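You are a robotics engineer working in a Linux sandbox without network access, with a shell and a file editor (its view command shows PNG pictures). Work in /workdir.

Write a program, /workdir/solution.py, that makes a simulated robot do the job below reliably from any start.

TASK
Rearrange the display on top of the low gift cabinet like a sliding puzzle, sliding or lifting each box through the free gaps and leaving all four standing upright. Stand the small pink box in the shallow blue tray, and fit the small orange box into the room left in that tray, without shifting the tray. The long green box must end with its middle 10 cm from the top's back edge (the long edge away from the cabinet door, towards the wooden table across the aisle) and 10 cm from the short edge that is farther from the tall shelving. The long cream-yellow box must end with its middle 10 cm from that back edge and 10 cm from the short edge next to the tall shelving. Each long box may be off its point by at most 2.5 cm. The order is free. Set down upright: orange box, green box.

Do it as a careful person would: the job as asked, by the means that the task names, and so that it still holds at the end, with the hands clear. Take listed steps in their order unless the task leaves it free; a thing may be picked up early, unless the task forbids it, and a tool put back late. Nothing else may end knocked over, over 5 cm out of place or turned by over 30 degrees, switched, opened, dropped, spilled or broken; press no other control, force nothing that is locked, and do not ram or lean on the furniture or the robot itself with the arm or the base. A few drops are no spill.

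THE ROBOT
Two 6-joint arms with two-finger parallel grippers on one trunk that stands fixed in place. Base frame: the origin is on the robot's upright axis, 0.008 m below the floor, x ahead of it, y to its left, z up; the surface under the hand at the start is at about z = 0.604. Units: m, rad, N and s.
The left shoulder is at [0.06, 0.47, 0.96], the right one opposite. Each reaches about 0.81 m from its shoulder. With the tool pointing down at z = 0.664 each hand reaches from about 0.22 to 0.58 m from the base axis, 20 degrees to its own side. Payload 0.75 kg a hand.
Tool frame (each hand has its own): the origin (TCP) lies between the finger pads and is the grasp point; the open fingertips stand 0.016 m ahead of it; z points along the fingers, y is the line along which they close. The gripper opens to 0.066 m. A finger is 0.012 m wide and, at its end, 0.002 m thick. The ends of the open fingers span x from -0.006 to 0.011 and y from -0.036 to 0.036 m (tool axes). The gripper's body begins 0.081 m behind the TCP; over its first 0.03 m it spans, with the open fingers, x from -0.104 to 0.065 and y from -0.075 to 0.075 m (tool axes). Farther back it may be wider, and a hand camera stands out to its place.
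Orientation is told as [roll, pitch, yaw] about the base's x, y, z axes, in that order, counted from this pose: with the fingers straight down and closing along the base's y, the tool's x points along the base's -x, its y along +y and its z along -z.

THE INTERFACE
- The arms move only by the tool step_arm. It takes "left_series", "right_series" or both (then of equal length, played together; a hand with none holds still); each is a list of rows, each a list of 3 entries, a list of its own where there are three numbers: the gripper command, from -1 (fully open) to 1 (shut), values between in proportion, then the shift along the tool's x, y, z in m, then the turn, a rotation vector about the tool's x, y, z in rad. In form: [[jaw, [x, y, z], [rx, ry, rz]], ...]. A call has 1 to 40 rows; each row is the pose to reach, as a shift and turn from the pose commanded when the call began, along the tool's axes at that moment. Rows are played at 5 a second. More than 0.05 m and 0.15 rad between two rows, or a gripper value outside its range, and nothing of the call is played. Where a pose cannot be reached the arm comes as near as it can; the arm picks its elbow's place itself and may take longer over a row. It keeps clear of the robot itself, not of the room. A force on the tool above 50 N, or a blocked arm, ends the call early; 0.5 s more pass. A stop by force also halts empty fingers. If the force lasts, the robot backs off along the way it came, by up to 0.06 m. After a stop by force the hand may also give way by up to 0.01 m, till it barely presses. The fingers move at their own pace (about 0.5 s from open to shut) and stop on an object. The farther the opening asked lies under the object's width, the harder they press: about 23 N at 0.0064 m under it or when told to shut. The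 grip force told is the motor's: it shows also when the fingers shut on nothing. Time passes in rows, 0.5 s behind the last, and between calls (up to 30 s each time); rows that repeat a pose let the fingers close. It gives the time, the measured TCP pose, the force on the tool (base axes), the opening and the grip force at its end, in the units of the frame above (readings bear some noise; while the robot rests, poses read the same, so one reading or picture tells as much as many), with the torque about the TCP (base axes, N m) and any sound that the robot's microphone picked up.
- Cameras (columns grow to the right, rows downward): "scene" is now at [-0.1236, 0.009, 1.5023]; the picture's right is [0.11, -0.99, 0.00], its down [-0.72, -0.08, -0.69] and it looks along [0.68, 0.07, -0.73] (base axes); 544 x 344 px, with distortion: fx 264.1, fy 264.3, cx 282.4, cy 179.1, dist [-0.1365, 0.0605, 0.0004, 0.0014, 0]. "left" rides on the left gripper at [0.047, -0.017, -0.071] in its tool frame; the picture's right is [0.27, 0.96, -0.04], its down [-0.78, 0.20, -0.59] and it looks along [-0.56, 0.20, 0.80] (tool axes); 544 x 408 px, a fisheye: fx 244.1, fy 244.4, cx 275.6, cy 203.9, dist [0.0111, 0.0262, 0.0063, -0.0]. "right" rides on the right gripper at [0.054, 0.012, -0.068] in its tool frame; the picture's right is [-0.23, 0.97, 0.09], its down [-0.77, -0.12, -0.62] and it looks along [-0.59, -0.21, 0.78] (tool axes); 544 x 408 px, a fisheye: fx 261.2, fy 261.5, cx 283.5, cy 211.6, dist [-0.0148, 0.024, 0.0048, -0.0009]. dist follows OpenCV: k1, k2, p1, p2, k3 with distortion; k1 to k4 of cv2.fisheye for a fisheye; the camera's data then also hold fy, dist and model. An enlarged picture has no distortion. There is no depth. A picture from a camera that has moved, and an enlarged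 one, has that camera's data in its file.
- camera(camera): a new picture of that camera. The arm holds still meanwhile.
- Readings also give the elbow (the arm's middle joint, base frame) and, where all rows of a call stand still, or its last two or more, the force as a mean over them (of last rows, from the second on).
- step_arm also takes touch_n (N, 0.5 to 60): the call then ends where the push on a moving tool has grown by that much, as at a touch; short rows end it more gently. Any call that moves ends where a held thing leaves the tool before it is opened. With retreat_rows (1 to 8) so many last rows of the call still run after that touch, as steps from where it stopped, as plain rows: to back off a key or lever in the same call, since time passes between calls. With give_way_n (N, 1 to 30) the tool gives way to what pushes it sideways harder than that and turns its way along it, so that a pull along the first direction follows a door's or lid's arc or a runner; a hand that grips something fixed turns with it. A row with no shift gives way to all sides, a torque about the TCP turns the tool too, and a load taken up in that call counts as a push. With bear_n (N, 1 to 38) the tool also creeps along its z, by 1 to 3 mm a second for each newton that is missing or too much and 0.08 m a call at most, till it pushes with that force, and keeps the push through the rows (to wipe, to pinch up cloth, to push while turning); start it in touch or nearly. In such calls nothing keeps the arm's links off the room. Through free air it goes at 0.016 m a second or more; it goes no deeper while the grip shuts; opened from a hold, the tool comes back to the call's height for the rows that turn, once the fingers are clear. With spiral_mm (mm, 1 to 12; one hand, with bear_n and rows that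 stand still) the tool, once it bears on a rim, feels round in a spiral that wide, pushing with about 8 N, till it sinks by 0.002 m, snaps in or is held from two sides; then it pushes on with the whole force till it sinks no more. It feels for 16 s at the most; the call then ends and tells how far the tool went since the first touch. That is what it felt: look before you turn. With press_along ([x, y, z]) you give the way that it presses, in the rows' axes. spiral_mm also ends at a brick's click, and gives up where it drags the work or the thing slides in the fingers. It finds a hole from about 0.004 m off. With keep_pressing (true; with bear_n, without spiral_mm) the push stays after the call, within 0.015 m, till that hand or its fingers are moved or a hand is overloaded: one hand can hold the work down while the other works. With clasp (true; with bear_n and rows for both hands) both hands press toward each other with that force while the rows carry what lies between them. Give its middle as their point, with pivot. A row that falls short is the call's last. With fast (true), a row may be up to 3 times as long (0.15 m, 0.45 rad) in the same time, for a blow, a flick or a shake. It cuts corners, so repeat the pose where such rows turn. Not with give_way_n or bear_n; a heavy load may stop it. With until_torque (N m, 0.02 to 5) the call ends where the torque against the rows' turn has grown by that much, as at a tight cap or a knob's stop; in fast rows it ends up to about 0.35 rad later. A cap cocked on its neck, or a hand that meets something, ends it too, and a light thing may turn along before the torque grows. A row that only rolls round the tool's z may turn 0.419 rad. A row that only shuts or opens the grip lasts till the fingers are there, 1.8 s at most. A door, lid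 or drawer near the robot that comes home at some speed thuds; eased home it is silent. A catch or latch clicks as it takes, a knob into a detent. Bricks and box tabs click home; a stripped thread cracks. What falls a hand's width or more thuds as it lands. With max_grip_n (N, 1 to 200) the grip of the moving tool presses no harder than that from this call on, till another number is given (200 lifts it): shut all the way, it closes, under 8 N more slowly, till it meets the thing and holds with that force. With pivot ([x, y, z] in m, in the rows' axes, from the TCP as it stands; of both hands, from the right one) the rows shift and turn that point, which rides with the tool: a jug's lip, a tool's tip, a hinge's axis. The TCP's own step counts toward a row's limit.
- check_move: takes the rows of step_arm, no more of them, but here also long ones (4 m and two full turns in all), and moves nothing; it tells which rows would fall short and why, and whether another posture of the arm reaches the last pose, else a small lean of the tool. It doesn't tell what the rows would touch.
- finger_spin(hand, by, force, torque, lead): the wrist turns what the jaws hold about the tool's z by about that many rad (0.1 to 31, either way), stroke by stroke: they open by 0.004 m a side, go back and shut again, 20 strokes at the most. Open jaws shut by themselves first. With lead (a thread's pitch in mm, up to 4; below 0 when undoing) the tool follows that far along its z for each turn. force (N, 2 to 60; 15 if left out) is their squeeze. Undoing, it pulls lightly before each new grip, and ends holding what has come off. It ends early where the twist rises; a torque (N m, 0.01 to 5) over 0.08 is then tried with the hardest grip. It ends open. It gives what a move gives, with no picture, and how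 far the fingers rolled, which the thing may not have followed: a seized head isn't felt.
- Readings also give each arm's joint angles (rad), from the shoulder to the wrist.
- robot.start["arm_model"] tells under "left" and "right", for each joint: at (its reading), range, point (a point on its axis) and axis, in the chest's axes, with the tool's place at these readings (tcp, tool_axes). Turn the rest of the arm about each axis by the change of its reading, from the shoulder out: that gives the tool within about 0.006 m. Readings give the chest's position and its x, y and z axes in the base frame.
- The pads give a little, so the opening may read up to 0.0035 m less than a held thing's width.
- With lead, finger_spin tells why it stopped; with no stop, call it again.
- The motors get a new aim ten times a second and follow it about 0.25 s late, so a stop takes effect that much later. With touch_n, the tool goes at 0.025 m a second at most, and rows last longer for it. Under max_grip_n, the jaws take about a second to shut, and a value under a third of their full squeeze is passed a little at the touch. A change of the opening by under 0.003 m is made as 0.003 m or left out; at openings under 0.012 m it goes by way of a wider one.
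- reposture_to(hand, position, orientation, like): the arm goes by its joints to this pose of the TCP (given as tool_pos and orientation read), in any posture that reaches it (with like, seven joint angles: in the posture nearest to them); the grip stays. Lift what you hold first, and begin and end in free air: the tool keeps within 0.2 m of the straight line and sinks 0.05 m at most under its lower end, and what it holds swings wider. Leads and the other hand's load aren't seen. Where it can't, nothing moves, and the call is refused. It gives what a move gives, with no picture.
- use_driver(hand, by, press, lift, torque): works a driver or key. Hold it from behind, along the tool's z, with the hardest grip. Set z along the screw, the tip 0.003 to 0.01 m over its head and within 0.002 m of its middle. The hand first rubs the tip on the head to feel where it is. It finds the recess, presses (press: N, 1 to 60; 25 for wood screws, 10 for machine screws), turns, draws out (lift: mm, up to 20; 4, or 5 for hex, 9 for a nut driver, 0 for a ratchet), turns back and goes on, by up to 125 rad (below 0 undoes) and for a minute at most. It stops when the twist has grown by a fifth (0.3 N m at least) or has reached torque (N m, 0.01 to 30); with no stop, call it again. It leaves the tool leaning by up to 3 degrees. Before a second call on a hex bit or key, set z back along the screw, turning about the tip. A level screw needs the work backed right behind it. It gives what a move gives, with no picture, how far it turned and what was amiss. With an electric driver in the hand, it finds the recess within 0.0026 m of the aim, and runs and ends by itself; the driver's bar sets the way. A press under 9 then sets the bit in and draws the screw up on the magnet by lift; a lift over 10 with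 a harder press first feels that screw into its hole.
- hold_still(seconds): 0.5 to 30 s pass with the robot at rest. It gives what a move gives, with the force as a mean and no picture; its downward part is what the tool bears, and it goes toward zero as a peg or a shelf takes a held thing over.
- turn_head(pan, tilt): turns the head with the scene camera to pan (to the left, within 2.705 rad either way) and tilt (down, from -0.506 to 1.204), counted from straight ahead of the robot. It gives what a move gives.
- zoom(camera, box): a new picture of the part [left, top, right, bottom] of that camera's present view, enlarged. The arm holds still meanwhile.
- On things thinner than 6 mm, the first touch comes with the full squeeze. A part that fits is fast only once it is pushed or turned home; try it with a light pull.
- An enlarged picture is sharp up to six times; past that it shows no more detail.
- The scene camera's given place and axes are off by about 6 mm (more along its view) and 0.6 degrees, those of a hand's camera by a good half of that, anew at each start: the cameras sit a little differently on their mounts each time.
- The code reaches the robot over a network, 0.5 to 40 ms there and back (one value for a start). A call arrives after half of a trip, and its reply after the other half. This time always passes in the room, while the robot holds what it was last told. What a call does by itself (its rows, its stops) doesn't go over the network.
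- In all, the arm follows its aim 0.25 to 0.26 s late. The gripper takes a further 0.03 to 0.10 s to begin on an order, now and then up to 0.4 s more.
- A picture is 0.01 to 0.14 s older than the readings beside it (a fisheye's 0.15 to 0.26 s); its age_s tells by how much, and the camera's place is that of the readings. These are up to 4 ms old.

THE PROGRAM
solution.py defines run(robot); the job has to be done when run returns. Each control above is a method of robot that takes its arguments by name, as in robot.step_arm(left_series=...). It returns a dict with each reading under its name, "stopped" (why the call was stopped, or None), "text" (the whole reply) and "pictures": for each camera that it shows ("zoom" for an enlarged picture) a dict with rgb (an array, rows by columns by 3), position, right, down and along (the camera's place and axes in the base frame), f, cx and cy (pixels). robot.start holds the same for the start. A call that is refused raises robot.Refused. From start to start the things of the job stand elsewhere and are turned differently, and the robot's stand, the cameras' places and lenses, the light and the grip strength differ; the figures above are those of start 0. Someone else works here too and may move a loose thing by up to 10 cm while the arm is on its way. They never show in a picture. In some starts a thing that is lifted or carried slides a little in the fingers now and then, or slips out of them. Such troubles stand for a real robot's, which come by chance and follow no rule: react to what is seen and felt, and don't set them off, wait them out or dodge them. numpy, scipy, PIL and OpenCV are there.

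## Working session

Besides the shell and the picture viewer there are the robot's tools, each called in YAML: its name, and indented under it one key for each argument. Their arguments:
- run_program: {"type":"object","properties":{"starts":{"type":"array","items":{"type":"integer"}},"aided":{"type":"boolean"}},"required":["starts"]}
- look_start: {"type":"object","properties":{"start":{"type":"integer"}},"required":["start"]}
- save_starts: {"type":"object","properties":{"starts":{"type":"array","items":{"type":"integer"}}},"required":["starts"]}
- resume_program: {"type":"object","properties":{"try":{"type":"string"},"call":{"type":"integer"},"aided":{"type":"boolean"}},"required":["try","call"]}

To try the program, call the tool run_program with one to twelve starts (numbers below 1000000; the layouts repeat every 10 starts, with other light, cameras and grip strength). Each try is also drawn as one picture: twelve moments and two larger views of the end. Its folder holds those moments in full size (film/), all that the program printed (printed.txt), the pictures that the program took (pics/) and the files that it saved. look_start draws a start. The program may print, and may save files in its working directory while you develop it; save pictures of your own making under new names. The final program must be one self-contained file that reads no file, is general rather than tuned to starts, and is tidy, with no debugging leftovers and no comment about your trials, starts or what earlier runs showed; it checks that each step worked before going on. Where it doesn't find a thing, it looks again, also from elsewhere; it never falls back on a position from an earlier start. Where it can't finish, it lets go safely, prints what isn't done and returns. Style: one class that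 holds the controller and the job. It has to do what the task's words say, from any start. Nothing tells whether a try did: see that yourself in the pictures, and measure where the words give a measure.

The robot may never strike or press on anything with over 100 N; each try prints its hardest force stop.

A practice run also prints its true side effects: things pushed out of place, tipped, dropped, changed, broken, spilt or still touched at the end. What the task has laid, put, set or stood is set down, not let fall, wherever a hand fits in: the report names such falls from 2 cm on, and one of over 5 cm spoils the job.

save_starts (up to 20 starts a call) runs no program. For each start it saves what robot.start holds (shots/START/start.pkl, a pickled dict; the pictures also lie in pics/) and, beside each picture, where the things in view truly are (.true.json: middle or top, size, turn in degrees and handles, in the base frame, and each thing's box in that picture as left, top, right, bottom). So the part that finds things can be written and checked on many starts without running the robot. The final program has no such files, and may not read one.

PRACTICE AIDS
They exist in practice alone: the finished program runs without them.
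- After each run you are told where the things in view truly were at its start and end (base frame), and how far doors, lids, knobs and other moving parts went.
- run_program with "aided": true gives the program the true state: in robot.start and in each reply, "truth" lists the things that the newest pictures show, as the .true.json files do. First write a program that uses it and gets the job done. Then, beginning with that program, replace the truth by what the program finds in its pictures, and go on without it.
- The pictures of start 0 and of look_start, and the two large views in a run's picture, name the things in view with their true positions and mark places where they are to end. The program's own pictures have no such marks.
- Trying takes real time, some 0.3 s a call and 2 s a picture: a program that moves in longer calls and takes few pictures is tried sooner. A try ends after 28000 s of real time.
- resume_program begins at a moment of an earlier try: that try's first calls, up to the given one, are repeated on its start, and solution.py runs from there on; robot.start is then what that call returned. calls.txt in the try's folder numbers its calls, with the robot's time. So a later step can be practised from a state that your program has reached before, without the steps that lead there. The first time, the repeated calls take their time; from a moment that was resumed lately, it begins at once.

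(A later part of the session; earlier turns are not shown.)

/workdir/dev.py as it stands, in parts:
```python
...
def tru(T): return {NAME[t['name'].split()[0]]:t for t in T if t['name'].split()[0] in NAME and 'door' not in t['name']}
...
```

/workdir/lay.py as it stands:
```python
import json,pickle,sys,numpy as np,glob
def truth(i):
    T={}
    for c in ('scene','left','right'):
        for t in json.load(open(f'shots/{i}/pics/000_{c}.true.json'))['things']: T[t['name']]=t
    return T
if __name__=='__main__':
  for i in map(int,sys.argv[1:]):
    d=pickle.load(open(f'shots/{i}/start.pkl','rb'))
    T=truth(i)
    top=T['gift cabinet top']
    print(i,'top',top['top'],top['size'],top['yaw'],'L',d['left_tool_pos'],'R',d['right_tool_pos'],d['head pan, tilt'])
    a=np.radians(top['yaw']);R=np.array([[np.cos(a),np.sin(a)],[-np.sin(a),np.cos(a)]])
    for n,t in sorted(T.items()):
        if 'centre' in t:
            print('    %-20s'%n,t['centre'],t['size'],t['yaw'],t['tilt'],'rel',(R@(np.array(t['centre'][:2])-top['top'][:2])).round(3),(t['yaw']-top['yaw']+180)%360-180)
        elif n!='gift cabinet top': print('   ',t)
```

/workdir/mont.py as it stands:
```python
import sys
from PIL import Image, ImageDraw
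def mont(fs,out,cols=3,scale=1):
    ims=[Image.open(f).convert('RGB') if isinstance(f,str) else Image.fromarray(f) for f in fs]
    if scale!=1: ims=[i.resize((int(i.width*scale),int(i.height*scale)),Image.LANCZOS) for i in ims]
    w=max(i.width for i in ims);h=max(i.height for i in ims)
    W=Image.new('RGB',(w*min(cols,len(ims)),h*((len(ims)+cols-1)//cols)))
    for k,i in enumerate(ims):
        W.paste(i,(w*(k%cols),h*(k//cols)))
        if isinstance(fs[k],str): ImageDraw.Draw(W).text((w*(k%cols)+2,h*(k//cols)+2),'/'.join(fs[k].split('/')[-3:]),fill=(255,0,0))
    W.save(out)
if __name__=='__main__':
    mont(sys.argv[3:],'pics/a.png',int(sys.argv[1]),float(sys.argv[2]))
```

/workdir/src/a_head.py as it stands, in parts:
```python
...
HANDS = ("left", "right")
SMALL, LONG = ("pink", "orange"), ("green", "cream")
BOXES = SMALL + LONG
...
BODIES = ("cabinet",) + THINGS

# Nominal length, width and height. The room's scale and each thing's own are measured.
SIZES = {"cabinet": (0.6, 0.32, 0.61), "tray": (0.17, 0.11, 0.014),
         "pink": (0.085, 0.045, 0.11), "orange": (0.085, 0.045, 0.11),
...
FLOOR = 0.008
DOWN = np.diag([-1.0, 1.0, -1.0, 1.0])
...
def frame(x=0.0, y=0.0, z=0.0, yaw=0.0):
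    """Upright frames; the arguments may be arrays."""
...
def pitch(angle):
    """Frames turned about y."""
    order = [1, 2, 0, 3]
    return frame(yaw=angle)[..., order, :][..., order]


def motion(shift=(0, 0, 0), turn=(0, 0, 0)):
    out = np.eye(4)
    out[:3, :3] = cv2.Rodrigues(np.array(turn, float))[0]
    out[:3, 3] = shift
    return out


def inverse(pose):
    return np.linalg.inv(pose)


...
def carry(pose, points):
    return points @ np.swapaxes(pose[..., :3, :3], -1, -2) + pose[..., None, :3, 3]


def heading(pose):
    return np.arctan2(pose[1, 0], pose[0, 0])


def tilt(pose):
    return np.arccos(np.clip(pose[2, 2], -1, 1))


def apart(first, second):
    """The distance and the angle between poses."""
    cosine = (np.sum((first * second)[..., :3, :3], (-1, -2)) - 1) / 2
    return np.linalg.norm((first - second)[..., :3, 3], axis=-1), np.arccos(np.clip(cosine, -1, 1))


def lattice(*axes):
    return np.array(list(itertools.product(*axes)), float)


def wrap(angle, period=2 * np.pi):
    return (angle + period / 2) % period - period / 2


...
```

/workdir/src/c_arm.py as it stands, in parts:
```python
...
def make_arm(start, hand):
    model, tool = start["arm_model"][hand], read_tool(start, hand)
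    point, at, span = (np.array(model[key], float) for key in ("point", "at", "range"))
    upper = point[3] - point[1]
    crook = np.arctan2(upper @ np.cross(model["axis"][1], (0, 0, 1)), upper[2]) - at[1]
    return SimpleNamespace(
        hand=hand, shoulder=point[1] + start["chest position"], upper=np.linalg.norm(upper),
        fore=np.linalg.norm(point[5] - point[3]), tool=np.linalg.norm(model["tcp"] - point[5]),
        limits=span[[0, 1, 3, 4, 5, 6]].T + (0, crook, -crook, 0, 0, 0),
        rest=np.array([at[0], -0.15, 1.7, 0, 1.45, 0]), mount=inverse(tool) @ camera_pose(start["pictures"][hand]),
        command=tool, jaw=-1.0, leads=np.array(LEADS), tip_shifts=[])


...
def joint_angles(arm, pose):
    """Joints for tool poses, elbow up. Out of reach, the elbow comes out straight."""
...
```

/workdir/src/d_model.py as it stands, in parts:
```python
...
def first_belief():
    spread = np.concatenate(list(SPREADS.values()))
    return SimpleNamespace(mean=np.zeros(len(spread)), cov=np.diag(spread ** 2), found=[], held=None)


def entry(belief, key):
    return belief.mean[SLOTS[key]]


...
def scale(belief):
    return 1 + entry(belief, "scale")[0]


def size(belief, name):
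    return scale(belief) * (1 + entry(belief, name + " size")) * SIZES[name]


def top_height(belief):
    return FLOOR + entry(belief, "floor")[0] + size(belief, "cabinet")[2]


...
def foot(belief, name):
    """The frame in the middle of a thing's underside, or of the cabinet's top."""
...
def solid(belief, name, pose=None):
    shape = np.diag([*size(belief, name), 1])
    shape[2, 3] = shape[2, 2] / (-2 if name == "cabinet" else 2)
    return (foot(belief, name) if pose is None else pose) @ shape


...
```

```bash
cd /workdir && cat > src/f_plan.py <<'E'
# ---------------------------------------------------------------- planning
# A spot is x, y, z and yaw of an upright box's foot; a grasp is the tool's pose in the foot's frame.

CARRY, HOVER = 0.03, 0.13
IMPOSSIBLE = 10.0
# The robot's own deck in the base frame, and the room that the shelving takes in the cabinet's frame.
DECK = frame(-0.1, 0, 0.8) @ np.diag([0.58, 1.22, 0.08, 1])
SHELVING = frame(0.7, 0.37, 0.3) @ np.diag([0.6, 0.42, 1.4, 1])
RING = EDGES[0][EDGES[0][:, 2] < -0.49][::4]


def tip_frame(belief, arm):
    """The true tool frame, seen from the one that the hand's camera tells."""
    return motion(np.median(arm.tip_shifts, 0) if arm.tip_shifts else -entry(belief, arm.hand + " mount")[:3])


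def joints_for(belief, arm, poses):
    """The joint readings at which the tool truly has these poses."""
    offset = entry(belief, arm.hand + " mount") + entry(belief, arm.hand + " slack")
    back = inverse(motion(offset[:3], offset[3:]) @ tip_frame(belief, arm))
    return joint_angles(arm, poses @ back) - entry(belief, arm.hand + " joints")


def gripper_points(gap):
    """Points on the gripper in the tool's frame: its body, and its fingers at this opening."""
    body = np.vstack([lattice((-0.02, 0.02), (-0.075, -0.04, 0.04, 0.075), [-0.069]),
                      lattice([0.065], (-0.03, 0, 0.03), [-0.06]),
                      lattice((-0.115, -0.08), (-0.025, 0.025), (-0.085, -0.13)),
                      lattice((-0.045, 0.045), (-0.045, 0.045), (-0.14, -0.24))])
    return body, np.vstack([lattice((-half, half), (-gap / 2 - thick, gap / 2 + thick), [z]) for half, thick, z in
                            ((0.008, 0.003, 0.017), (0.015, 0.014, -0.01), (0.028, 0.026, -0.04))])


def clearance(points, solids):
    """The least distance of each set of points from the solids."""
    least = np.full(points.shape[:-2], np.inf)
    for shape in solids:
        x, y, z = (np.abs(carry(inverse(shape), points.reshape(-1, 3))).T - 0.5) * np.linalg.norm(
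            shape[:3, :3], axis=0)[:, None]
        least = np.minimum(least, np.maximum(np.maximum(x, y), z).reshape(points.shape[:-1]).min(-1))
    return least


def pinch(margin, ample):
    """A cost that is nothing with an ample margin and becomes impossible as the margin runs out."""
    lack = np.maximum(1 - margin / ample, 0)
    return lack ** 2 / np.maximum(1 - lack, 0.05)


def spot_of(belief, name):
    pose = foot(belief, name)
    return np.array([*pose[:3, 3], heading(pose)])


def shelving(belief, turned=0.0):
    return foot(belief, "cabinet") @ frame(yaw=turned) @ np.diag([scale(belief)] * 3 + [1]) @ SHELVING


def box_strain(belief, name, spots, in_tray=False):
    """The cost of the box being at these spots, from the things that are near it there."""
    others = [solid(belief, n) for n in belief.found if n not in (name, "cabinet") and not (in_tray and n == "tray")]
    return pinch(clearance(carry(solid(belief, name, frame(*np.moveaxis(spots, -1, 0))), RING), others), 0.02)


def arm_strain(belief, arm, name, poses):
    """The cost of these tool poses, from the joints' limits and from what is near the gripper."""
    joints = joints_for(belief, arm, poses)
    lowest = np.maximum(arm.limits[0], (-np.pi, -np.pi, 0.3, -2.0, 0.2, -np.pi))
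    cost = pinch(np.minimum(joints - lowest, arm.limits[1] - joints).min(-1), 0.1)
    others = [solid(belief, n) for n in belief.found if n in BOXES and n != name] + [DECK, shelving(belief)]
    points = np.vstack(gripper_points(size(belief, name)[1] + 0.008))
    possible = cost < IMPOSSIBLE
    cost[possible] += pinch(clearance(carry(poses[possible], points), others), 0.02)
    return cost


def grasps_of(belief, name):
    """Ways to take a box across its width from above, and what each costs."""
    turns, leans, depths = lattice((0, np.pi), np.radians((0, 12, -12, 24, -24, 34, -34, 44, -44)), (0.018, 0.008)).T
    grasps = frame(z=size(belief, name)[2] - depths, yaw=turns) @ pitch(leans) @ DOWN
    room = clearance(carry(grasps, gripper_points(0)[0]), [solid(belief, name, np.eye(4))])
    costs = 2 * leans ** 2 + 30 * (depths.max() - depths) + pinch(room, 0.025)
    return grasps[costs < 5], costs[costs < 5]


def target_point(belief, name):
    """Where a long box is to stand. The cabinet's x points at the shelving and its y at the back edge."""
    length, depth, _ = size(belief, "cabinet")
    side = 1 if name == "cream" else -1
    return foot(belief, "cabinet") @ frame(side * (length / 2 - EDGE_DISTANCE), depth / 2 - EDGE_DISTANCE)


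def goals_of(belief, name):
    """The spots at which a box may end, and what each costs."""
    if name in LONG:
        base = target_point(belief, name)
        along, aside, yaws = lattice((0, -0.007, 0.007), [0], np.radians(np.arange(0, 360, 15))).T
        costs = 30 * np.abs(along) + 0.5 * np.abs(np.sin(yaws))
    else:
        base = foot(belief, "tray") @ frame(z=0.2 * size(belief, "tray")[2])
        slots = np.vstack([lattice((-0.26, -0.23, -0.18, 0.18, 0.23, 0.26), [0], (-np.pi / 2, np.pi / 2)),
                           lattice((-0.17, 0.17), (-0.08, 0, 0.08), (0, np.pi))])
        (along, aside), yaws = slots.T[:2] * size(belief, "tray")[0], slots[:, 2]
        costs = 4 * np.abs(np.abs(slots[:, 0]) - 0.23) + 2 * np.abs(slots[:, 1])
    spots = np.column_stack([(base @ frame(along, aside))[:, :3, 3], heading(base) + yaws])
    inset = size(belief, "cabinet") / 2 - np.abs(carry(inverse(foot(belief, "cabinet")), spots[:, :3]))
    return spots, costs + pinch(inset.min(1), 0.025) + box_strain(belief, name, spots, name in SMALL)


def options(belief, arms, name, detour=False):
    """For each goal of a box, the best hand and grasp to bring it there, cheapest first.

    With detour, the goals are free spots on the top from which another grasp or hand can go on.
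    """
    def strains(spots):
        poses = frame(*spots.T)[:, None] @ grasps
        return np.array([np.maximum(arm_strain(belief, arm, name, poses),
                                    arm_strain(belief, arm, name, frame(z=HOVER / 2) @ poses)) for arm in arms])

    (grasps, grasp_costs), (goals, goal_costs) = grasps_of(belief, name), goals_of(belief, name)
    if detour:
        onward = (strains(goals) + goal_costs[:, None]).min(1, keepdims=True) + grasp_costs
        u, v, yaws = lattice(np.linspace(-0.36, 0.36, 9), np.linspace(-0.25, 0.25, 4), np.arange(8) * np.pi / 4).T
        goals = np.column_stack([(solid(belief, "cabinet") @ frame(u, v, 0.5))[:, :3, 3], yaws])
        goal_costs = 1 + 2 * (strains(goals) + onward).min((0, 2)) + box_strain(belief, name, goals)
    goals, goal_costs, start = goals[goal_costs < IMPOSSIBLE], goal_costs[goal_costs < IMPOSSIBLE], spot_of(belief, name)
    if belief.held:
        arms, grasps = [belief.held.arm], (inverse(belief.held.grip) @ tip_frame(belief, belief.held.arm))[None]
        taking = 0
    else:
        trips = np.array([apart(arm.command, frame(z=HOVER) @ frame(*start) @ grasps) for arm in arms])
        taking = strains(start[None]) + grasp_costs + np.minimum(trips[:, :1] + 0.5 * trips[:, 1:], 0.15)
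    costs = taking + strains(goals) + (goal_costs + 0.25 * np.abs(wrap(goals[:, 3] - start[3])))[:, None]
    moves = []
    for goal, table in zip(goals, costs.swapaxes(0, 1)):
        a, g = np.unravel_index(table.argmin(), table.shape)
        if table[a, g] < IMPOSSIBLE:
            moves.append(SimpleNamespace(name=name, arm=arms[a], grasp=grasps[g], goal=goal, cost=table[a, g]))
    return sorted(moves, key=lambda move: move.cost)


def route(belief, move):
    """A low way through the gaps to the move's goal, as spots, and what it costs."""
    start = spot_of(belief, move.name)
    end = np.array([*move.goal[:3], start[3] + wrap(move.goal[3] - start[3])])
    start[2] = end[2] = top_height(belief) + CARRY
    best, chance = np.linspace(start, end, 4), np.random.default_rng(0)
    for count, spread in ((1, 0), (120, 0.06), (60, 0.03), (60, 0.015), (60, 0.008)):
        ways = np.tile(best, (count, 1, 1))
        ways[1:, 1:3] += chance.normal(size=(count - 1, 2, 4)) * spread * (1, 1, 0, 12)
        spots = np.linspace(ways[:, :-1], ways[:, 1:], 10)
        strain = (box_strain(belief, move.name, spots, in_tray=True)
                  + arm_strain(belief, move.arm, move.name, frame(*np.moveaxis(spots, -1, 0)) @ move.grasp))
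        lengths = np.linalg.norm(np.diff(ways, axis=1) * (1, 1, 1, 0.06), axis=2)
        extra = strain.max((0, 2)) - max(strain[0, 0, 0], strain[-1, 0, -1])
        costs = extra + np.sum(lengths * (1 + 10 * strain.mean(0)), 1)
        best = ways[costs.argmin()]
        if count == 1 and extra[0] < 0.05:
            return best[[0, -1]], costs[0]
    return best, costs.min()


def choose_move(belief, arms, pending):
    """The next move: one that is easy itself and leaves the other boxes' moves easy. None if there is none."""
    best = None
    for detour in (False, True):
        moves = []
        for name in [belief.held.name] if belief.held else pending:
            for move in options(belief, arms, name, detour)[:8 if name in SMALL else 2]:
                after = SimpleNamespace(mean=belief.mean.copy(), found=belief.found, held=None)
                entry(after, name)[:] = (*move.goal[:2], 0, move.goal[3], 0, 0)
                move.cost += 0.3 * BOXES.index(name) + sum(
                    min((m.cost for m in options(after, arms, other)), default=IMPOSSIBLE)
                    for other in pending if other != name)
                moves.append(move)
        for move in sorted(moves, key=lambda move: move.cost):
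            if best is None or move.cost + 0.2 < best.cost:
                move.route, cost = route(belief, move)
                move.cost += cost
                if cost < IMPOSSIBLE and (best is None or move.cost < best.cost):
                    best = move
        if best:
            break
    return best


def in_place(belief, name):
    if name not in belief.found or (belief.held and belief.held.name == name) or tilt(foot(belief, name)) > 0.1:
        return False
    if name in LONG:
        return apart(foot(belief, name), target_point(belief, name))[0] < 0.6 * TOLERANCE
    if "tray" not in belief.found:
        return False
    return np.abs(carry(inverse(solid(belief, "tray")) @ solid(belief, name), RING)[:, :2]).max() < 0.47


E
python3 - <<'E'
h=open('/workdir/src/a_head.py').read()
h=h.replace('''
# Nominal length''','''EDGE_DISTANCE, TOLERANCE = 0.1, 0.025

# Nominal length''')
open('/workdir/src/a_head.py','w').write(h)
E
cat >> dev.py <<'E'
def true_belief(T):
    b=first_belief(); s=T['cabinet']['size'][0]/.56
    entry(b,'scale')[:]=s-1; entry(b,'floor')[:]=T['cabinet']['top'][2]-FLOOR-.61*s
    for n,t in T.items(): entry(b,n)[:]=(*t.get('centre',t.get('top'))[:2],0,np.radians(t['yaw']),0,0)
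    b.found=list(BODIES); return b
E
cat > t2.py <<'E'
from dev import *
import lay
for st in map(int,sys.argv[1:]):
    S=pickle.load(open(f'shots/{st}/start.pkl','rb')); T=tru(lay.truth(st).values())
    if len(T)<6: print(st,'incomplete'); continue
    b=true_belief(T); arms=[make_arm(S,h) for h in HANDS]; out=[]; t=time.time()
    for k in range(7):
        pend=[n for n in BOXES if not in_place(b,n)]
        if not pend: break
        m=choose_move(b,arms,pend)
        if m is None: out.append('FAIL '+str(pend)); break
        own=[o.cost for d in (False,True) for o in (options(b,arms,m.name,d) if not d or not options(b,arms,m.name) else []) if np.allclose(o.goal,m.goal)]
        base=foot(b,'tray') if m.name in SMALL else target_point(b,m.name); rel=inverse(base)@frame(*m.goal)
        out.append('%s %s t%d d%d g(%d,%d,%d) turn%d v%d c%.1f'%(m.name[:3],m.arm.hand[0],round(np.degrees(np.arcsin(m.grasp[2,0]))),round(1e3*(size(b,m.name)[2]-m.grasp[2,3])),*np.round(rel[:2,3]*1e3),round(wrap(np.degrees(heading(rel)),180)),np.degrees(m.route[-1,3]-m.route[0,3]),len(m.route)-2,(own+[-1])[0]))
        entry(b,m.name)[:]=(*m.goal[:2],0,m.goal[3],0,0)
    print(st,'%.1fs'%(time.time()-t),' | '.join(out),flush=True)
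E
export OMP_NUM_THREADS=1; python3 t2.py 0 1 2 3 4 5 6 7 8 9
```

```text
0 1.9s pin l t12 d18 g(-38,0,-90) turn4 v2 c0.3 | ora l t0 d18 g(43,0,-90) turn-6 v0 c0.3 | gre l t0 d18 g(0,0,0) turn0 v0 c0.1 | cre r t0 d18 g(0,0,0) turn-17 v0 c0.3
1 1.5s gre l t0 d18 g(-7,0,0) turn11 v0 c0.4 | cre r t12 d18 g(0,0,0) turn-8 v0 c0.3 | pin l t-12 d18 g(37,0,-90) turn24 v0 c0.4 | ora l t-24 d8 g(-37,0,-90) turn15 v0 c2.0
2 2.2s cre r t12 d18 g(7,0,-60) turn-62 v2 c1.3 | pin l t0 d18 g(38,0,-90) turn72 v2 c0.5 | ora l t-12 d18 g(-38,0,-90) turn75 v0 c0.7 | gre l t0 d18 g(0,0,0) turn5 v0 c0.2
3 1.4s gre l t-12 d18 g(0,0,0) turn-5 v0 c0.3 | cre r t0 d18 g(7,0,0) turn0 v0 c0.4 | pin r t24 d8 g(-29,0,-90) turn-16 v0 c7.7 | ora r t-12 d8 g(41,0,-90) turn18 v0 c1.3
4 1.7s pin l t0 d18 g(-40,0,-90) turn49 v0 c0.4 | ora l t0 d18 g(40,0,-90) turn4 v2 c0.3 | gre l t0 d18 g(0,0,0) turn8 v0 c0.2 | cre l t0 d18 g(0,0,0) turn4 v0 c0.2
5 4.2s pin l t12 d8 g(37,0,90) turn0 v2 c0.8 | cre r t0 d18 g(0,0,0) turn0 v0 c0.2 | gre l t0 d18 g(0,0,0) turn-13 v0 c0.2 | ora r t-12 d18 g(173,35,30) turn-11 v0 c-1.0 | ora l t0 d18 g(144,-116,30) turn0 v0 c-1.0 | ora l t0 d18 g(124,-216,30) turn0 v0 c-1.0 | ora l t0 d18 g(124,-216,30) turn0 v0 c-1.0
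6 1.7s cre r t24 d18 g(0,0,0) turn-2 v0 c0.5 | pin r t0 d18 g(42,0,-90) turn-4 v2 c0.2 | ora r t0 d18 g(-42,0,-90) turn-62 v0 c0.4 | gre r t0 d18 g(0,0,0) turn-17 v0 c0.2
7 1.3s gre l t0 d18 g(0,0,-45) turn-45 v0 c0.7 | cre r t24 d18 g(0,0,-30) turn-30 v0 c0.9 | pin l t12 d18 g(-38,0,-90) turn-66 v2 c0.5 | ora l t-34 d8 g(38,0,-90) turn85 v2 c2.0
8 4.9s gre l t-12 d18 g(0,0,15) turn13 v0 c0.4 | pin r t0 d18 g(42,0,-90) turn-14 v2 c0.3 | cre r t0 d18 g(0,0,0) turn6 v0 c0.2 | ora r t0 d18 g(88,160,-83) turn3 v0 c-1.0 | ora r t0 d18 g(88,160,-83) turn0 v0 c-1.0 | ora r t0 d18 g(88,160,-83) turn0 v0 c-1.0 | ora r t0 d18 g(88,160,-83) turn0 v0 c-1.0
9 1.9s pin l t-12 d18 g(37,0,-90) turn81 v2 c1.5 | ora l t0 d18 g(-41,0,-90) turn96 v0 c0.7 | gre l t12 d18 g(0,0,0) turn-2 v0 c0.2 | cre r t24 d18 g(0,0,0) turn0 v0 c0.6
```

```bash
cd /workdir && grep -l check_move runs/*/solution.py; head -c 3000 runs/003_start0/printed.txt; head -c 1500 runs/004_start3/printed.txt; cat > t3.py <<'E'
from dev import *
import lay
np.set_printoptions(precision=3)
for st in map(int,sys.argv[1:]):
    S=pickle.load(open(f'shots/{st}/start.pkl','rb')); T=tru(lay.truth(st).values())
    b=true_belief(T); arms=[make_arm(S,h) for h in HANDS]
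    G,gc=grasps_of(b,'pink'); goals,cs=goals_of(b,'pink')
    if st==int(sys.argv[1]): print([(round(np.degrees(np.arcsin(g[2,0]))),round(c,1)) for g,c in zip(G,gc)][:len(G)//2])
    print(st)
    for g,c in zip(goals[::2],cs[::2]):
        rel=inverse(foot(b,'tray'))@frame(*g)
        lee=np.array([a.limits[1,1]-joints_for(b,a,frame(*g)@G)[:,1] for a in arms]); cost=np.array([arm_strain(b,a,'pink',frame(*g)@G) for a in arms])+gc
        a,k=np.unravel_index(cost.argmin(),cost.shape)
        print('  ',np.round(rel[:2,3]*1e3),round(wrap(np.degrees(heading(rel)),180)),'goal %.1f'%c,'best %.1f'%cost.min(),HANDS[a],round(np.degrees(np.arcsin(G[k][2,0]))),'lee %.3f max %.3f'%(lee[a,k],lee.max()))
E
python3 t3.py 3 5 8 7
```

```text
runs/003_start0/solution.py
step_arm {} [] 2.91 1.7 None
   want [0.35, 0.5, 0.92] 0 0 got [0.353, 0.498, 0.9175] [-0.003, 0.007, -0.007] [12.2, 0.5, -2.0]
time: 1.7
left_tool_pos: [0.353, 0.498, 0.9175]
left_orientation: [-0.003, 0.007, -0.007]
left_force: [12.2, 0.5, -2.0]
left_ft_torque: [0.08, -0.3, 0.01]
left_finger_gap: 0.066
left_grasp_force: 0.0
left_joint angles: [-0.098, -0.084, 0.0, 2.166, 0.003, 1.066, -0.106]
left_elbow: [0.094, 0.4732, 1.2641]
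right_tool_pos: [0.3989, -0.1218, 0.862]
right_orientation: [-0.005, 0.011, 0.002]
right_force: [1.0, 1.5, 0.5]
right_ft_torque: [-0.07, 0.01, 0.03]
right_finger_gap: 0.066
right_grasp_force: 0.1
right_joint angles: [0.798, 0.572, 0.0, 1.405, 0.003, 1.176, 0.794]
right_elbow: [0.2082, -0.318, 1.1797]
left joints allow a turn about the tool's z of: [2.793, -3.142]
chest position: [0.0, 0.0001, 0.9601]
chest axes: [[1.0, 0.0, 0.0], [0.0, 1.0, 0.0], [0.0, 0.0, 1.0]]
head pan, tilt: [0.106, 0.815]
step_arm {} [] 3.04 4.1 None
   want [0.35, -0.35, 0.92] 0 0 got [0.3514, -0.3472, 0.9167] [0.0, 0.01, -0.002] [11.9, 5.5, -3.2]
turn_head {'pan': 0.17, 'tilt': 1.0} [] 1.24 5.2 None
time: 5.2
left_tool_pos: [0.3518, 0.499, 0.9174]
left_orientation: [-0.005, 0.007, -0.005]
left_force: [13.5, 0.1, -1.8]
left_ft_torque: [0.07, -0.22, -0.02]
left_finger_gap: 0.066
left_grasp_force: 0.1
left_joint angles: [-0.101, -0.087, 0.0, 2.169, 0.003, 1.068, -0.11]
left_elbow: [0.093, 0.473, 1.2642]
right_tool_pos: [0.3496, -0.349, 0.9172]
right_orientation: [0.002, 0.01, -0.002]
right_force: [13.2, 5.4, -1.0]
right_ft_torque: [-0.13, 0.35, -0.01]
right_finger_gap: 0.066
right_grasp_force: 0.0
right_joint angles: [0.393, -0.023, 0.0, 2.096, 0.005, 1.079, 0.391]
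right_elbow: [0.1091, -0.4497, 1.2608]
chest position: [0.0, 0.0001, 0.9601]
chest axes: [[1.0, 0.0, 0.0], [0.0, 1.0, 0.0], [0.0, 0.0, 1.0]]
head pan, tilt: [0.169, 1.002]
camera {'camera': 'scene'} ['scene'] 0.69 None None
taken
zoom {'camera': 'scene', 'box': [185, 120, 380, 240]} ['zoom'] 0.47 None None
2.72 times; it has an f, cx and cy of its own
{'position': array([-0.1353,  0.0123,  1.4878]), 'right': array([ 0.1682, -0.9857,  0.    ]), 'down': array([-0.83  , -0.1417, -0.5394]), 'along': array([ 0.5317,  0.0908, -0.842 ]), 'f': 718.6, 'cx': 272.1, 'cy': 170.2, 'age_s': 0.123, 'rgb': (346, 544, 3)}
zoom {'camera': 'scene', 'box': [240, 140, 330, 230]} ['zoom'] 0.35 None None
{'position': array([-0.1353,  0.0123,  1.4878]), 'right': array([ 0.1682, -0.9857,  0.    ]), 'down': array([-0.83  , -0.1417, -0.5394]), 'along': array([ 0.5317,  0.0908, -0.842 ]), 'f': 1006.8, 'cx': 261.9, 'cy': 150.0, 'age_s': 0.11, 'rgb': (346, 544, 3)}
step_arm {} [] 3.2 8.2 None
   want [0.3, 0.15, 0.9] 0 0.3 got [0.3013, 0.1552, 0.9012] [0.007, 0.279, 0.005] [-9.0, 11.7, -1.4]
camera {'camera': 'left'} ['left'] 0.78 None None
zoom {'camera': 'scene', 'box': [185, 100, 380, 240]} ['zoom'] 0.35 None None
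step_arm {} [] 2.29 10.3 None
   want [0.33, 0.2, 0.85] -0.8 0 got [0.3273, 0.1969, 0.8419] [-0.002, 0.[(0, np.float64(0.0)), (0, np.float64(0.3)), (12, np.float64(0.1)), (12, np.float64(0.4)), (-12, np.float64(0.1)), (-12, np.float64(0.4)), (24, np.float64(0.4)), (24, np.float64(0.7)), (-24, np.float64(0.4)), (-24, np.float64(0.7)), (34, np.float64(0.7)), (34, np.float64(1.0)), (-34, np.float64(0.7)), (-34, np.float64(1.0)), (44, np.float64(1.2)), (44, np.float64(1.5)), (-44, np.float64(1.2)), (-44, np.float64(1.5))]
3
   [-41.  -0.] -90 goal 0.1 best 2.8 right -44 lee 0.034 max 0.034
   [-37.  -0.] -90 goal 0.0 best 2.0 right -34 lee 0.038 max 0.044
   [-29.  -0.] -90 goal 0.2 best 1.3 right -34 lee 0.057 max 0.060
   [29. -0.] -90 goal 0.2 best 0.4 right -24 lee 0.112 max 0.163
   [37.  0.] -90 goal 0.0 best 0.4 right -24 lee 0.126 max 0.175
   [41. -0.] -90 goal 0.1 best 0.4 right -24 lee 0.133 max 0.182
   [-27. -13.] 0 goal 0.4 best 112.5 right 34 lee -0.136 max -0.136
   [-27.   0.] 0 goal 0.2 best 57.6 right 34 lee -0.068 max -0.068
   [-27.  13.] 0 goal 0.4 best 27.4 right 34 lee -0.015 max -0.015
   [ 27. -13.] 0 goal 0.4 best 32.0 right 34 lee -0.025 max -0.025
   [27.  0.] 0 goal 0.2 best 3.3 right 24 lee 0.022 max 0.024
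   [27. 13.] 0 goal 0.4 best 0.8 right 24 lee 0.068 max 0.068
5
   [-42.   0.] 90 goal 0.1 best 0.5 left 24 lee 0.071 max 0.130
   [-37.   0.] 90 goal 0.0 best 0.4 left 24 lee 0.084 max 0.141
   [-29.   0.] 90 goal 0.2 best 0.4 left 24 lee 0.103 max 0.158
   [29.  0.] 90 goal 0.2 best 0.1 left 12 lee 0.151 max 0.258
   [37.  0.] 90 goal 0.0 best 0.1 left 12 lee 0.166 max 0.270
   [42.  0.] 90 goal 0.1 best 0.1 left 12 lee 0.175 max 0.276
   [-27. -13.] 0 goal 0.4 best 0.4 left 24 lee 0.082 max 0.117
   [-27.   0.] 0 goal 0.2 best 0.9 left 24 lee 0.062 max 0.078
   [-27.  13.] 0 goal 0.4 best 2.3 left 34 lee 0.033 max 0.033
   [ 27. -13.] 0 goal 0.4 best 0.1 left 12 lee 0.140 max 0.192
   [27.  0.] 0 goal 0.2 best 0.1 left 12 lee 0.099 max 0.156
   [27. 13.] 0 goal 0.4 best 0.4 left 24 lee 0.091 max 0.116
8
   [-42.  -0.] -90 goal 0.1 best 0.8 right -24 lee 0.071 max 0.094
   [-37.   0.] -90 goal 0.0 best 0.6 right -24 lee 0.060 max 0.107
   [-29.   0.] -90 goal 0.2 best 0.4 right -24 lee 0.083 max 0.126
   [29. -0.] -90 goal 0.2 best 0.1 right -12 lee 0.164 max 0.243
   [37.  0.] -90 goal 0.0 best 0.0 right 0 lee 0.086 max 0.256
   [42.  0.] -90 goal 0.1 best 0.0 right 0 lee 0.097 max 0.264
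   [-27. -13.] 0 goal 0.4 best 0.8 right 24 lee 0.070 max 0.092
   [-27.   0.] 0 goal 0.2 best 0.4 right 24 lee 0.082 max 0.125
   [-27.  13.] 0 goal 0.4 best 0.4 right 24 lee 0.116 max 0.155
   [ 27. -13.] 0 goal 0.4 best 0.1 right 12 lee 0.110 max 0.177
   [27.  0.] 0 goal 0.2 best 0.1 right 12 lee 0.145 max 0.206
   [27. 13.] 0 goal 0.4 best 0.0 right 0 lee 0.099 max 0.235
7
   [-43.  -0.] -90 goal 0.1 best 0.1 left 12 lee 0.158 max 0.255
   [-38.  -0.] -90 goal 0.0 best 0.1 left 12 lee 0.146 max 0.245
   [-30.   0.] -90 goal 0.2 best 0.1 left 12 lee 0.126 max 0.229
   [30. -0.] -90 goal 0.2 best 1.0 left 34 lee 0.061 max 0.086
   [38.  0.] -90 goal 0.0 best 1.3 left 34 lee 0.060 max 0.063
   [43.  0.] -90 goal 0.1 best 1.7 left 34 lee 0.044 max 0.048
   [-28. -13.] 0 goal 0.4 best 0.1 left -12 lee 0.143 max 0.221
   [-28.   0.] 0 goal 0.2 best 0.1 left -12 lee 0.104 max 0.190
   [-28.  13.] 0 goal 0.4 best 0.4 left -24 lee 0.119 max 0.156
   [ 28. -13.] 0 goal 0.4 best 0.5 left -24 lee 0.073 max 0.126
   [28.  0.] 0 goal 0.2 best 0.9 left -34 lee 0.064 max 0.088
   [28. 13.] 0 goal 0.4 best 1.6 left -34 lee 0.046 max 0.050
```

```bash
cd /workdir && python3 lay.py 3 13 23 33 43 53 7 17 27 37 47 57 | grep -E "top|coin|jelly|pudding" | cut -c1-110; cat > solution.py <<'E'
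import numpy as np
from scipy.spatial.transform import Rotation as Rot
DOWN=np.diag([-1.,1,-1])
def run(robot):
    import time
    t=time.time()
    r=robot.reposture_to(hand='left',position=[.45,.47,.9],orientation=[0,0,0],like=robot.start['left_joint angles']); print(r['text'],time.time()-t)
    for z in (.68,.72):
      for x in np.arange(.595,.65,.005):
        r=robot.check_move(left_series=[[-1,[-(x-.45),0,.9-z],[0,0,0]]]); d=np.hypot(x-.06,z+.1997-.9601); a,b=.3059,.3
        print(z,round(x,3),'lean',round(np.arctan2(x-.06,z+.1997-.9601)-np.arccos((a*a+d*d-b*b)/(2*a*d)),3),r['text'][:260].replace('\n',' | '))
    for p in ([.45,.47,.9],[.45,.47,.91],[.3,.3,1.07]):
        r=robot.reposture_to(hand='left',position=p,orientation=[0,0,0],like=r.get('left_joint angles',robot.start['left_joint angles'])); print(r['time'],r['left_tool_pos'],r['left_orientation'],r['stopped'])
        r=robot.step_arm(left_series=[[-1,[0,0,0],[0,0,0]]]*2); print(r['time'],r['left_tool_pos'],r['left_orientation'],r['stopped'])
E
```

```text
3 top [0.472, -0.033, 0.578] [0.523, 0.261] -90.0 L [0.3443, 0.0792, 0.8378] R [0.3986, -0.1885, 0.8736] [-0.4
    coin dish            [0.511, -0.061, 0.584] [0.159, 0.103, 0.013] 165.0 0 rel [0.028 0.039] -105.0
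    jelly mix box        [0.393, -0.013, 0.629] [0.079, 0.042, 0.103] -89.0 0 rel [-0.02  -0.079] 1.0
    pudding mix box      [0.346, -0.124, 0.629] [0.079, 0.042, 0.103] 56.0 0 rel [ 0.091 -0.126] 146.0
13 top [0.472, -0.033, 0.578] [0.523, 0.261] -90.0 L [0.458, 0.1611, 0.8613] R [0.4374, -0.2958, 0.8567] [0.00
    coin dish            [0.511, -0.061, 0.584] [0.159, 0.103, 0.013] 165.0 0 rel [0.028 0.039] -105.0
    jelly mix box        [0.393, -0.013, 0.629] [0.079, 0.042, 0.103] -89.0 0 rel [-0.02  -0.079] 1.0
    pudding mix box      [0.346, -0.124, 0.629] [0.079, 0.042, 0.103] 56.0 0 rel [ 0.091 -0.126] 146.0
23 top [0.472, -0.033, 0.578] [0.523, 0.261] -90.0 L [0.3429, 0.0822, 0.8108] R [0.4411, -0.2287, 0.8231] [-0.
    coin dish            [0.511, -0.061, 0.584] [0.159, 0.103, 0.013] 165.0 0 rel [0.028 0.039] -105.0
    jelly mix box        [0.393, -0.013, 0.629] [0.079, 0.042, 0.103] -89.0 0 rel [-0.02  -0.079] 1.0
    pudding mix box      [0.346, -0.124, 0.629] [0.079, 0.042, 0.103] 56.0 0 rel [ 0.091 -0.126] 146.0
33 top [0.472, -0.033, 0.578] [0.523, 0.261] -90.0 L [0.3417, 0.087, 0.7949] R [0.4369, -0.2024, 0.8985] [-0.3
    coin dish            [0.511, -0.061, 0.584] [0.159, 0.103, 0.013] 165.0 0 rel [0.028 0.039] -105.0
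    jelly mix box        [0.393, -0.013, 0.629] [0.079, 0.042, 0.103] -89.0 0 rel [-0.02  -0.079] 1.0
    pudding mix box      [0.346, -0.124, 0.629] [0.079, 0.042, 0.103] 56.0 0 rel [ 0.091 -0.126] 146.0
43 top [0.472, -0.033, 0.578] [0.523, 0.261] -90.0 L [0.4084, 0.0876, 0.8918] R [0.4917, -0.3117, 0.8838] [-0.
    coin dish            [0.511, -0.061, 0.584] [0.159, 0.103, 0.013] 165.0 0 rel [0.028 0.039] -105.0
    jelly mix box        [0.393, -0.013, 0.629] [0.079, 0.042, 0.103] -89.0 0 rel [-0.02  -0.079] 1.0
    pudding mix box      [0.346, -0.124, 0.629] [0.079, 0.042, 0.103] 56.0 0 rel [ 0.091 -0.126] 146.0
53 top [0.472, -0.033, 0.578] [0.523, 0.261] -90.0 L [0.3446, 0.0787, 0.8623] R [0.4905, -0.2338, 0.8582] [0.0
    coin dish            [0.511, -0.061, 0.584] [0.159, 0.103, 0.013] 165.0 0 rel [0.028 0.039] -105.0
    jelly mix box        [0.393, -0.013, 0.629] [0.079, 0.042, 0.103] -89.0 0 rel [-0.02  -0.079] 1.0
    pudding mix box      [0.346, -0.124, 0.629] [0.079, 0.042, 0.103] 56.0 0 rel [ 0.091 -0.126] 146.0
7 top [0.472, 0.12, 0.6] [0.546, 0.273] -87.0 L [0.3207, 0.3138, 0.931] R [0.2886, -0.0076, 0.8226] [0.117, 0.
    coin dish            [0.57, 0.153, 0.607] [0.166, 0.107, 0.014] -79.0 0 rel [-0.028  0.1  ] 8.0
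    jelly mix box        [0.376, 0.211, 0.654] [0.083, 0.044, 0.107] -102.0 0 rel [-0.096 -0.091] -15.0
    pudding mix box      [0.373, 0.108, 0.654] [0.083, 0.044, 0.107] -74.0 0 rel [ 0.007 -0.099] 13.0
17 top [0.472, 0.12, 0.6] [0.546, 0.273] -87.0 L [0.4303, 0.3851, 0.8942] R [0.2883, 0.0051, 0.8497] [0.358, 1
    coin dish            [0.57, 0.153, 0.607] [0.166, 0.107, 0.014] -79.0 0 rel [-0.028  0.1  ] 8.0
    jelly mix box        [0.376, 0.211, 0.654] [0.083, 0.044, 0.107] -102.0 0 rel [-0.096 -0.091] -15.0
    pudding mix box      [0.373, 0.108, 0.654] [0.083, 0.044, 0.107] -74.0 0 rel [ 0.007 -0.099] 13.0
27 top [0.471, 0.12, 0.6] [0.546, 0.273] -87.0 L [0.3914, 0.3343, 0.9017] R [0.2886, -0.0002, 0.8731] [0.365, 
    coin dish            [0.57, 0.153, 0.607] [0.166, 0.107, 0.014] -79.0 0 rel [-0.028  0.101] 8.0
    jelly mix box        [0.375, 0.211, 0.654] [0.083, 0.044, 0.107] -102.0 0 rel [-0.096 -0.091] -15.0
    pudding mix box      [0.373, 0.108, 0.654] [0.083, 0.044, 0.107] -74.0 0 rel [ 0.007 -0.098] 13.0
37 top [0.472, 0.12, 0.6] [0.546, 0.273] -87.0 L [0.3344, 0.3142, 0.8305] R [0.2886, 0.006, 0.8953] [0.176, 1.
    coin dish            [0.57, 0.153, 0.607] [0.166, 0.107, 0.014] -79.0 0 rel [-0.028  0.1  ] 8.0
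    jelly mix box        [0.376, 0.211, 0.654] [0.083, 0.044, 0.107] -102.0 0 rel [-0.096 -0.091] -15.0
    pudding mix box      [0.373, 0.108, 0.654] [0.083, 0.044, 0.107] -74.0 0 rel [ 0.007 -0.099] 13.0
47 top [0.472, 0.12, 0.6] [0.546, 0.273] -87.0 L [0.4644, 0.3722, 0.9043] R [0.2864, -0.0408, 0.9208] [0.419, 
    coin dish            [0.57, 0.153, 0.607] [0.166, 0.107, 0.014] -79.0 0 rel [-0.028  0.1  ] 8.0
    jelly mix box        [0.376, 0.211, 0.654] [0.083, 0.044, 0.107] -102.0 0 rel [-0.096 -0.091] -15.0
    pudding mix box      [0.373, 0.108, 0.654] [0.083, 0.044, 0.107] -74.0 0 rel [ 0.007 -0.099] 13.0
57 top [0.472, 0.12, 0.6] [0.546, 0.273] -87.0 L [0.3986, 0.3539, 0.8467] R [0.2871, -0.0336, 0.9295] [0.103, 
    coin dish            [0.57, 0.153, 0.607] [0.166, 0.107, 0.014] -79.0 0 rel [-0.028  0.1  ] 8.0
    jelly mix box        [0.376, 0.211, 0.654] [0.083, 0.044, 0.107] -102.0 0 rel [-0.096 -0.091] -15.0
    pudding mix box      [0.373, 0.108, 0.654] [0.083, 0.044, 0.107] -74.0 0 rel [ 0.007 -0.099] 13.0
```

run_program:
  starts: [3]
  aided: true

```text
start 3: the program ran to its end; ended at 8 s after 31 calls; force stops 0; side effects: none; picture: runs/009_start3/film.png
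truly, at the start (base frame, m): jelly mix box middle [0.393, -0.013, 0.629], turned -89.0 degrees; coin dish middle [0.511, -0.061, 0.584], turned 165.0 degrees; pudding mix box middle [0.346, -0.124, 0.629], turned 56.0 degrees; butter biscuits box middle [0.44, -0.254, 0.634], turned -91.0 degrees; gift cabinet top top [0.472, -0.033, 0.578], turned -90.0 degrees; matcha wafers box middle [0.409, 0.185, 0.634], turned -84.0 degrees
truly, at the end (base frame, m): jelly mix box middle [0.393, -0.013, 0.629], turned -89.0 degrees; coin dish middle [0.511, -0.061, 0.584], turned 165.0 degrees; pudding mix box middle [0.346, -0.124, 0.629], turned 56.0 degrees; butter biscuits box middle [0.44, -0.254, 0.634], turned -91.0 degrees; gift cabinet top top [0.472, -0.033, 0.578], turned -90.0 degrees; matcha wafers box middle [0.409, 0.185, 0.634], turned -84.0 degrees
lbow: [0.196, -0.3572, 1.209]
chest position: [0.0001, -0.0, 0.96]
chest axes: [[1.0, 0.0001, 0.0], [-0.0001, 1.0, 0.0], [0.0, 0.0, 1.0]]
head pan, tilt: [-0.417, 1.031] 4.131739377975464
0.68 0.595 lean 1.258 every row is in reach
0.68 0.6 lean 1.275 every row is in reach
0.68 0.605 lean 1.292 every row is in reach
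0.68 0.61 lean 1.311 every row is in reach
0.68 0.615 lean 1.33 every row is in reach
0.68 0.62 lean 1.351 every row is in reach
0.68 0.625 lean 1.373 every row is in reach
0.68 0.63 lean 1.397 every row is in reach
0.68 0.635 lean 1.423 left hand would fall short: row 1 (row 1: joint 2 at its end (1 is at the shoulder); short by 0.004 m and 0.0 rad; another posture of the arm reaches the last pose)
0.68 0.64 lean 1.451 left hand would fall short: row 1 (row 1: joint 2 at its end (1 is at the shoulder); short by 0.009 m and 0.0 rad; no clear posture reaches the last pose from here; it does with the tool turned by [0.192, -0.192, 0.0] rad about the base axes)
0.68 0.645 lean 1.484 left hand would fall short: row 1 (row 1: joint 2 at its end (1 is at the shoulder); short by 0.014 m and 0.0 rad; no clear posture reaches the last pose from here; it does with the tool turned by [0.192, -0.192, 0.0] rad about the base axes)
0.68 0.65 lean 1.522 left hand would fall short: row 1 (row 1: joint 2 at its end (1 is at the shoulder); short by 0.019 m and 0.0 rad; no clear posture reaches the last pose from here; it does with the tool turned by [0.192, -0.192, 0.0] rad about the base axes)
0.72 0.595 lean 1.168 every row is in reach
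0.72 0.6 lean 1.185 every row is in reach
0.72 0.605 lean 1.203 every row is in reach
0.72 0.61 lean 1.221 every row is in reach
0.72 0.615 lean 1.241 every row is in reach
0.72 0.62 lean 1.261 every row is in reach
0.72 0.625 lean 1.283 every row is in reach
0.72 0.63 lean 1.306 every row is in reach
0.72 0.635 lean 1.331 every row is in reach
0.72 0.64 lean 1.358 every row is in reach
0.72 0.645 lean 1.388 every row is in reach
0.72 0.65 lean 1.422 left hand would fall short: row 1 (row 1: joint 2 at its end (1 is at the shoulder); short by 0.004 m and 0.0 rad; another posture of the arm reaches the last pose)
2.8 [0.4468, 0.4684, 0.8855] [0.0, 0.04, 0.002] None
3.7 [0.4468, 0.4684, 0.8855] [0.0, 0.04, 0.002] None
4.5 [0.4447, 0.4688, 0.8929] [0.0, 0.042, 0.002] None
5.4 [0.4447, 0.4688, 0.8931] [0.0, 0.043, 0.002] None
6.8 [0.3022, 0.3003, 1.0575] [0.023, 0.028, 0.0] None
7.7 [0.3016, 0.3004, 1.0578] [0.023, 0.028, 0.0] None
```

```bash
cd /workdir && python3 - <<'E'
s=open('src/f_plan.py').read()
s=s.replace('''    turns, leans, depths = lattice((0, np.pi), np.radians((0, 12, -12, 24, -24, 34, -34, 44, -44)), (0.018, 0.008)).T
    grasps = frame(z=size(belief, name)[2] - depths, yaw=turns) @ pitch(leans) @ DOWN
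''','''    turns, leans, depths, offsets = lattice((0, np.pi), np.radians(np.arange(-40, 41, 10)), (0.018, 0.008), (0, 0.02)).T
    grasps = frame(yaw=turns) @ frame(offsets * np.sign(leans), 0, size(belief, name)[2] - depths) @ pitch(leans) @ DOWN
''').replace('''30 * (depths.max() - depths) + pinch''','''30 * (depths.max() - depths + offsets) + pinch''')
s=s.replace("lowest = np.maximum(arm.limits[0], (-np.pi, -np.pi, 0.3, -2.0, 0.2, -np.pi))\n    cost = pinch(np.minimum(joints - lowest,","cost = pinch(np.minimum(joints - arm.limits[0],")
s=s.replace('''def route(belief, move):
    """A low way through the gaps to the move's goal, as spots, and what it costs."""''','''def route(belief, move, bends=(0.06, 0.03, 0.015, 0.008)):
    """A low way through the gaps to the move's goal, as spots, and what it costs."""''')
s=s.replace('''    for count, spread in ((1, 0), (120, 0.06), (60, 0.03), (60, 0.015), (60, 0.008)):
''','''    for spread in (0, *bends):
        count = 100 if spread else 1
''')
s=s.replace('''                move.cost += 0.3 * BOXES.index(name) + sum(
                    min((m.cost for m in options(after, arms, other)), default=IMPOSSIBLE)
                    for other in pending if other != name)
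''','''                move.cost += 0.3 * BOXES.index(name) + sum(
                    min((later.cost + min(route(after, later, ())[1], 2) for later in options(after, arms, other)[:3]),
                        default=IMPOSSIBLE) for other in pending if other != name)
''')
open('src/f_plan.py','w').write(s)
a=open('src/c_arm.py').read()
a=a.replace('''    return SimpleNamespace(
        hand=hand''','''    low, high = span[[0, 1, 3, 4, 5, 6]].T + (0, crook, -crook, 0, 0, 0)
    return SimpleNamespace(
        hand=hand''').replace('''limits=span[[0, 1, 3, 4, 5, 6]].T + (0, crook, -crook, 0, 0, 0),''','''limits=(np.maximum(low + 0.03, (-np.pi, -np.pi, 0.3, -2.0, 0.2, -np.pi)), high - 0.03),''')
open('src/c_arm.py','w').write(a)
E
export OMP_NUM_THREADS=1; python3 t2.py 0 1 2 3 4 5 6 7 8 9
```

```text
0 3.7s pin l t-10 d8 g(-38,0,-90) turn4 v2 c0.6 | ora l t0 d18 g(43,0,-90) turn-6 v0 c0.3 | gre l t0 d18 g(0,0,0) turn0 v0 c0.1 | cre r t10 d18 g(0,0,0) turn-17 v0 c0.3
1 3.2s pin l t-10 d18 g(41,0,-90) turn24 v2 c0.5 | ora l t-30 d8 g(-29,0,-90) turn15 v0 c2.3 | gre l t0 d18 g(-7,0,0) turn11 v0 c0.4 | cre r t10 d18 g(0,0,0) turn-8 v0 c0.3
2 4.1s cre r t20 d18 g(0,0,-75) turn-78 v2 c1.3 | pin l t-10 d18 g(38,0,-90) turn72 v2 c0.7 | ora l t-20 d18 g(-38,0,-90) turn75 v0 c0.9 | gre l t0 d18 g(0,0,0) turn5 v0 c0.2
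3 3.0s pin r t-30 d8 g(-37,0,-90) turn-16 v0 c2.5 | ora r t-10 d18 g(41,0,-90) turn18 v0 c1.2 | gre l t-10 d18 g(0,0,0) turn-5 v0 c0.3 | cre r t0 d18 g(7,0,0) turn0 v0 c0.4
4 4.2s cre l t0 d18 g(0,0,0) turn4 v0 c0.2 | pin l t0 d18 g(-40,0,-90) turn49 v0 c0.4 | ora l t-10 d18 g(40,0,-90) turn4 v0 c0.3 | gre l t0 d18 g(0,0,0) turn8 v0 c0.2
5 3.6s gre l t0 d18 g(0,0,0) turn-13 v0 c0.3 | ora l t20 d8 g(-37,0,-90) turn49 v2 c3.3 | pin l t10 d18 g(42,0,90) turn0 v0 c0.3 | cre r t0 d18 g(0,0,0) turn0 v0 c0.2
6 3.7s cre r t20 d18 g(0,0,0) turn-2 v0 c0.4 | pin r t0 d18 g(42,0,-90) turn-4 v2 c0.2 | ora r t0 d18 g(-42,0,-90) turn-62 v0 c0.5 | gre r t0 d18 g(0,0,0) turn-17 v0 c0.2
7 3.2s cre r t20 d18 g(0,0,-45) turn-45 v0 c1.1 | pin l t10 d18 g(-38,0,-90) turn-66 v2 c0.5 | ora l t-30 d8 g(38,0,-90) turn85 v2 c2.3 | gre l t0 d18 g(0,0,-45) turn-45 v0 c0.7
8 5.6s pin r t10 d18 g(37,0,-90) turn-14 v2 c0.3 | gre l t20 d18 g(0,0,0) turn0 v0 c0.5 | cre r t0 d18 g(0,0,0) turn6 v0 c0.2 | ora r t-20 d8 g(-42,0,-90) turn176 v2 c2.3
9 3.9s pin l t-10 d18 g(37,0,-90) turn81 v2 c1.4 | ora l t0 d18 g(-41,0,-90) turn96 v0 c0.7 | gre l t10 d18 g(0,0,0) turn-2 v0 c0.2 | cre r t20 d18 g(0,0,-15) turn-16 v0 c0.6
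```

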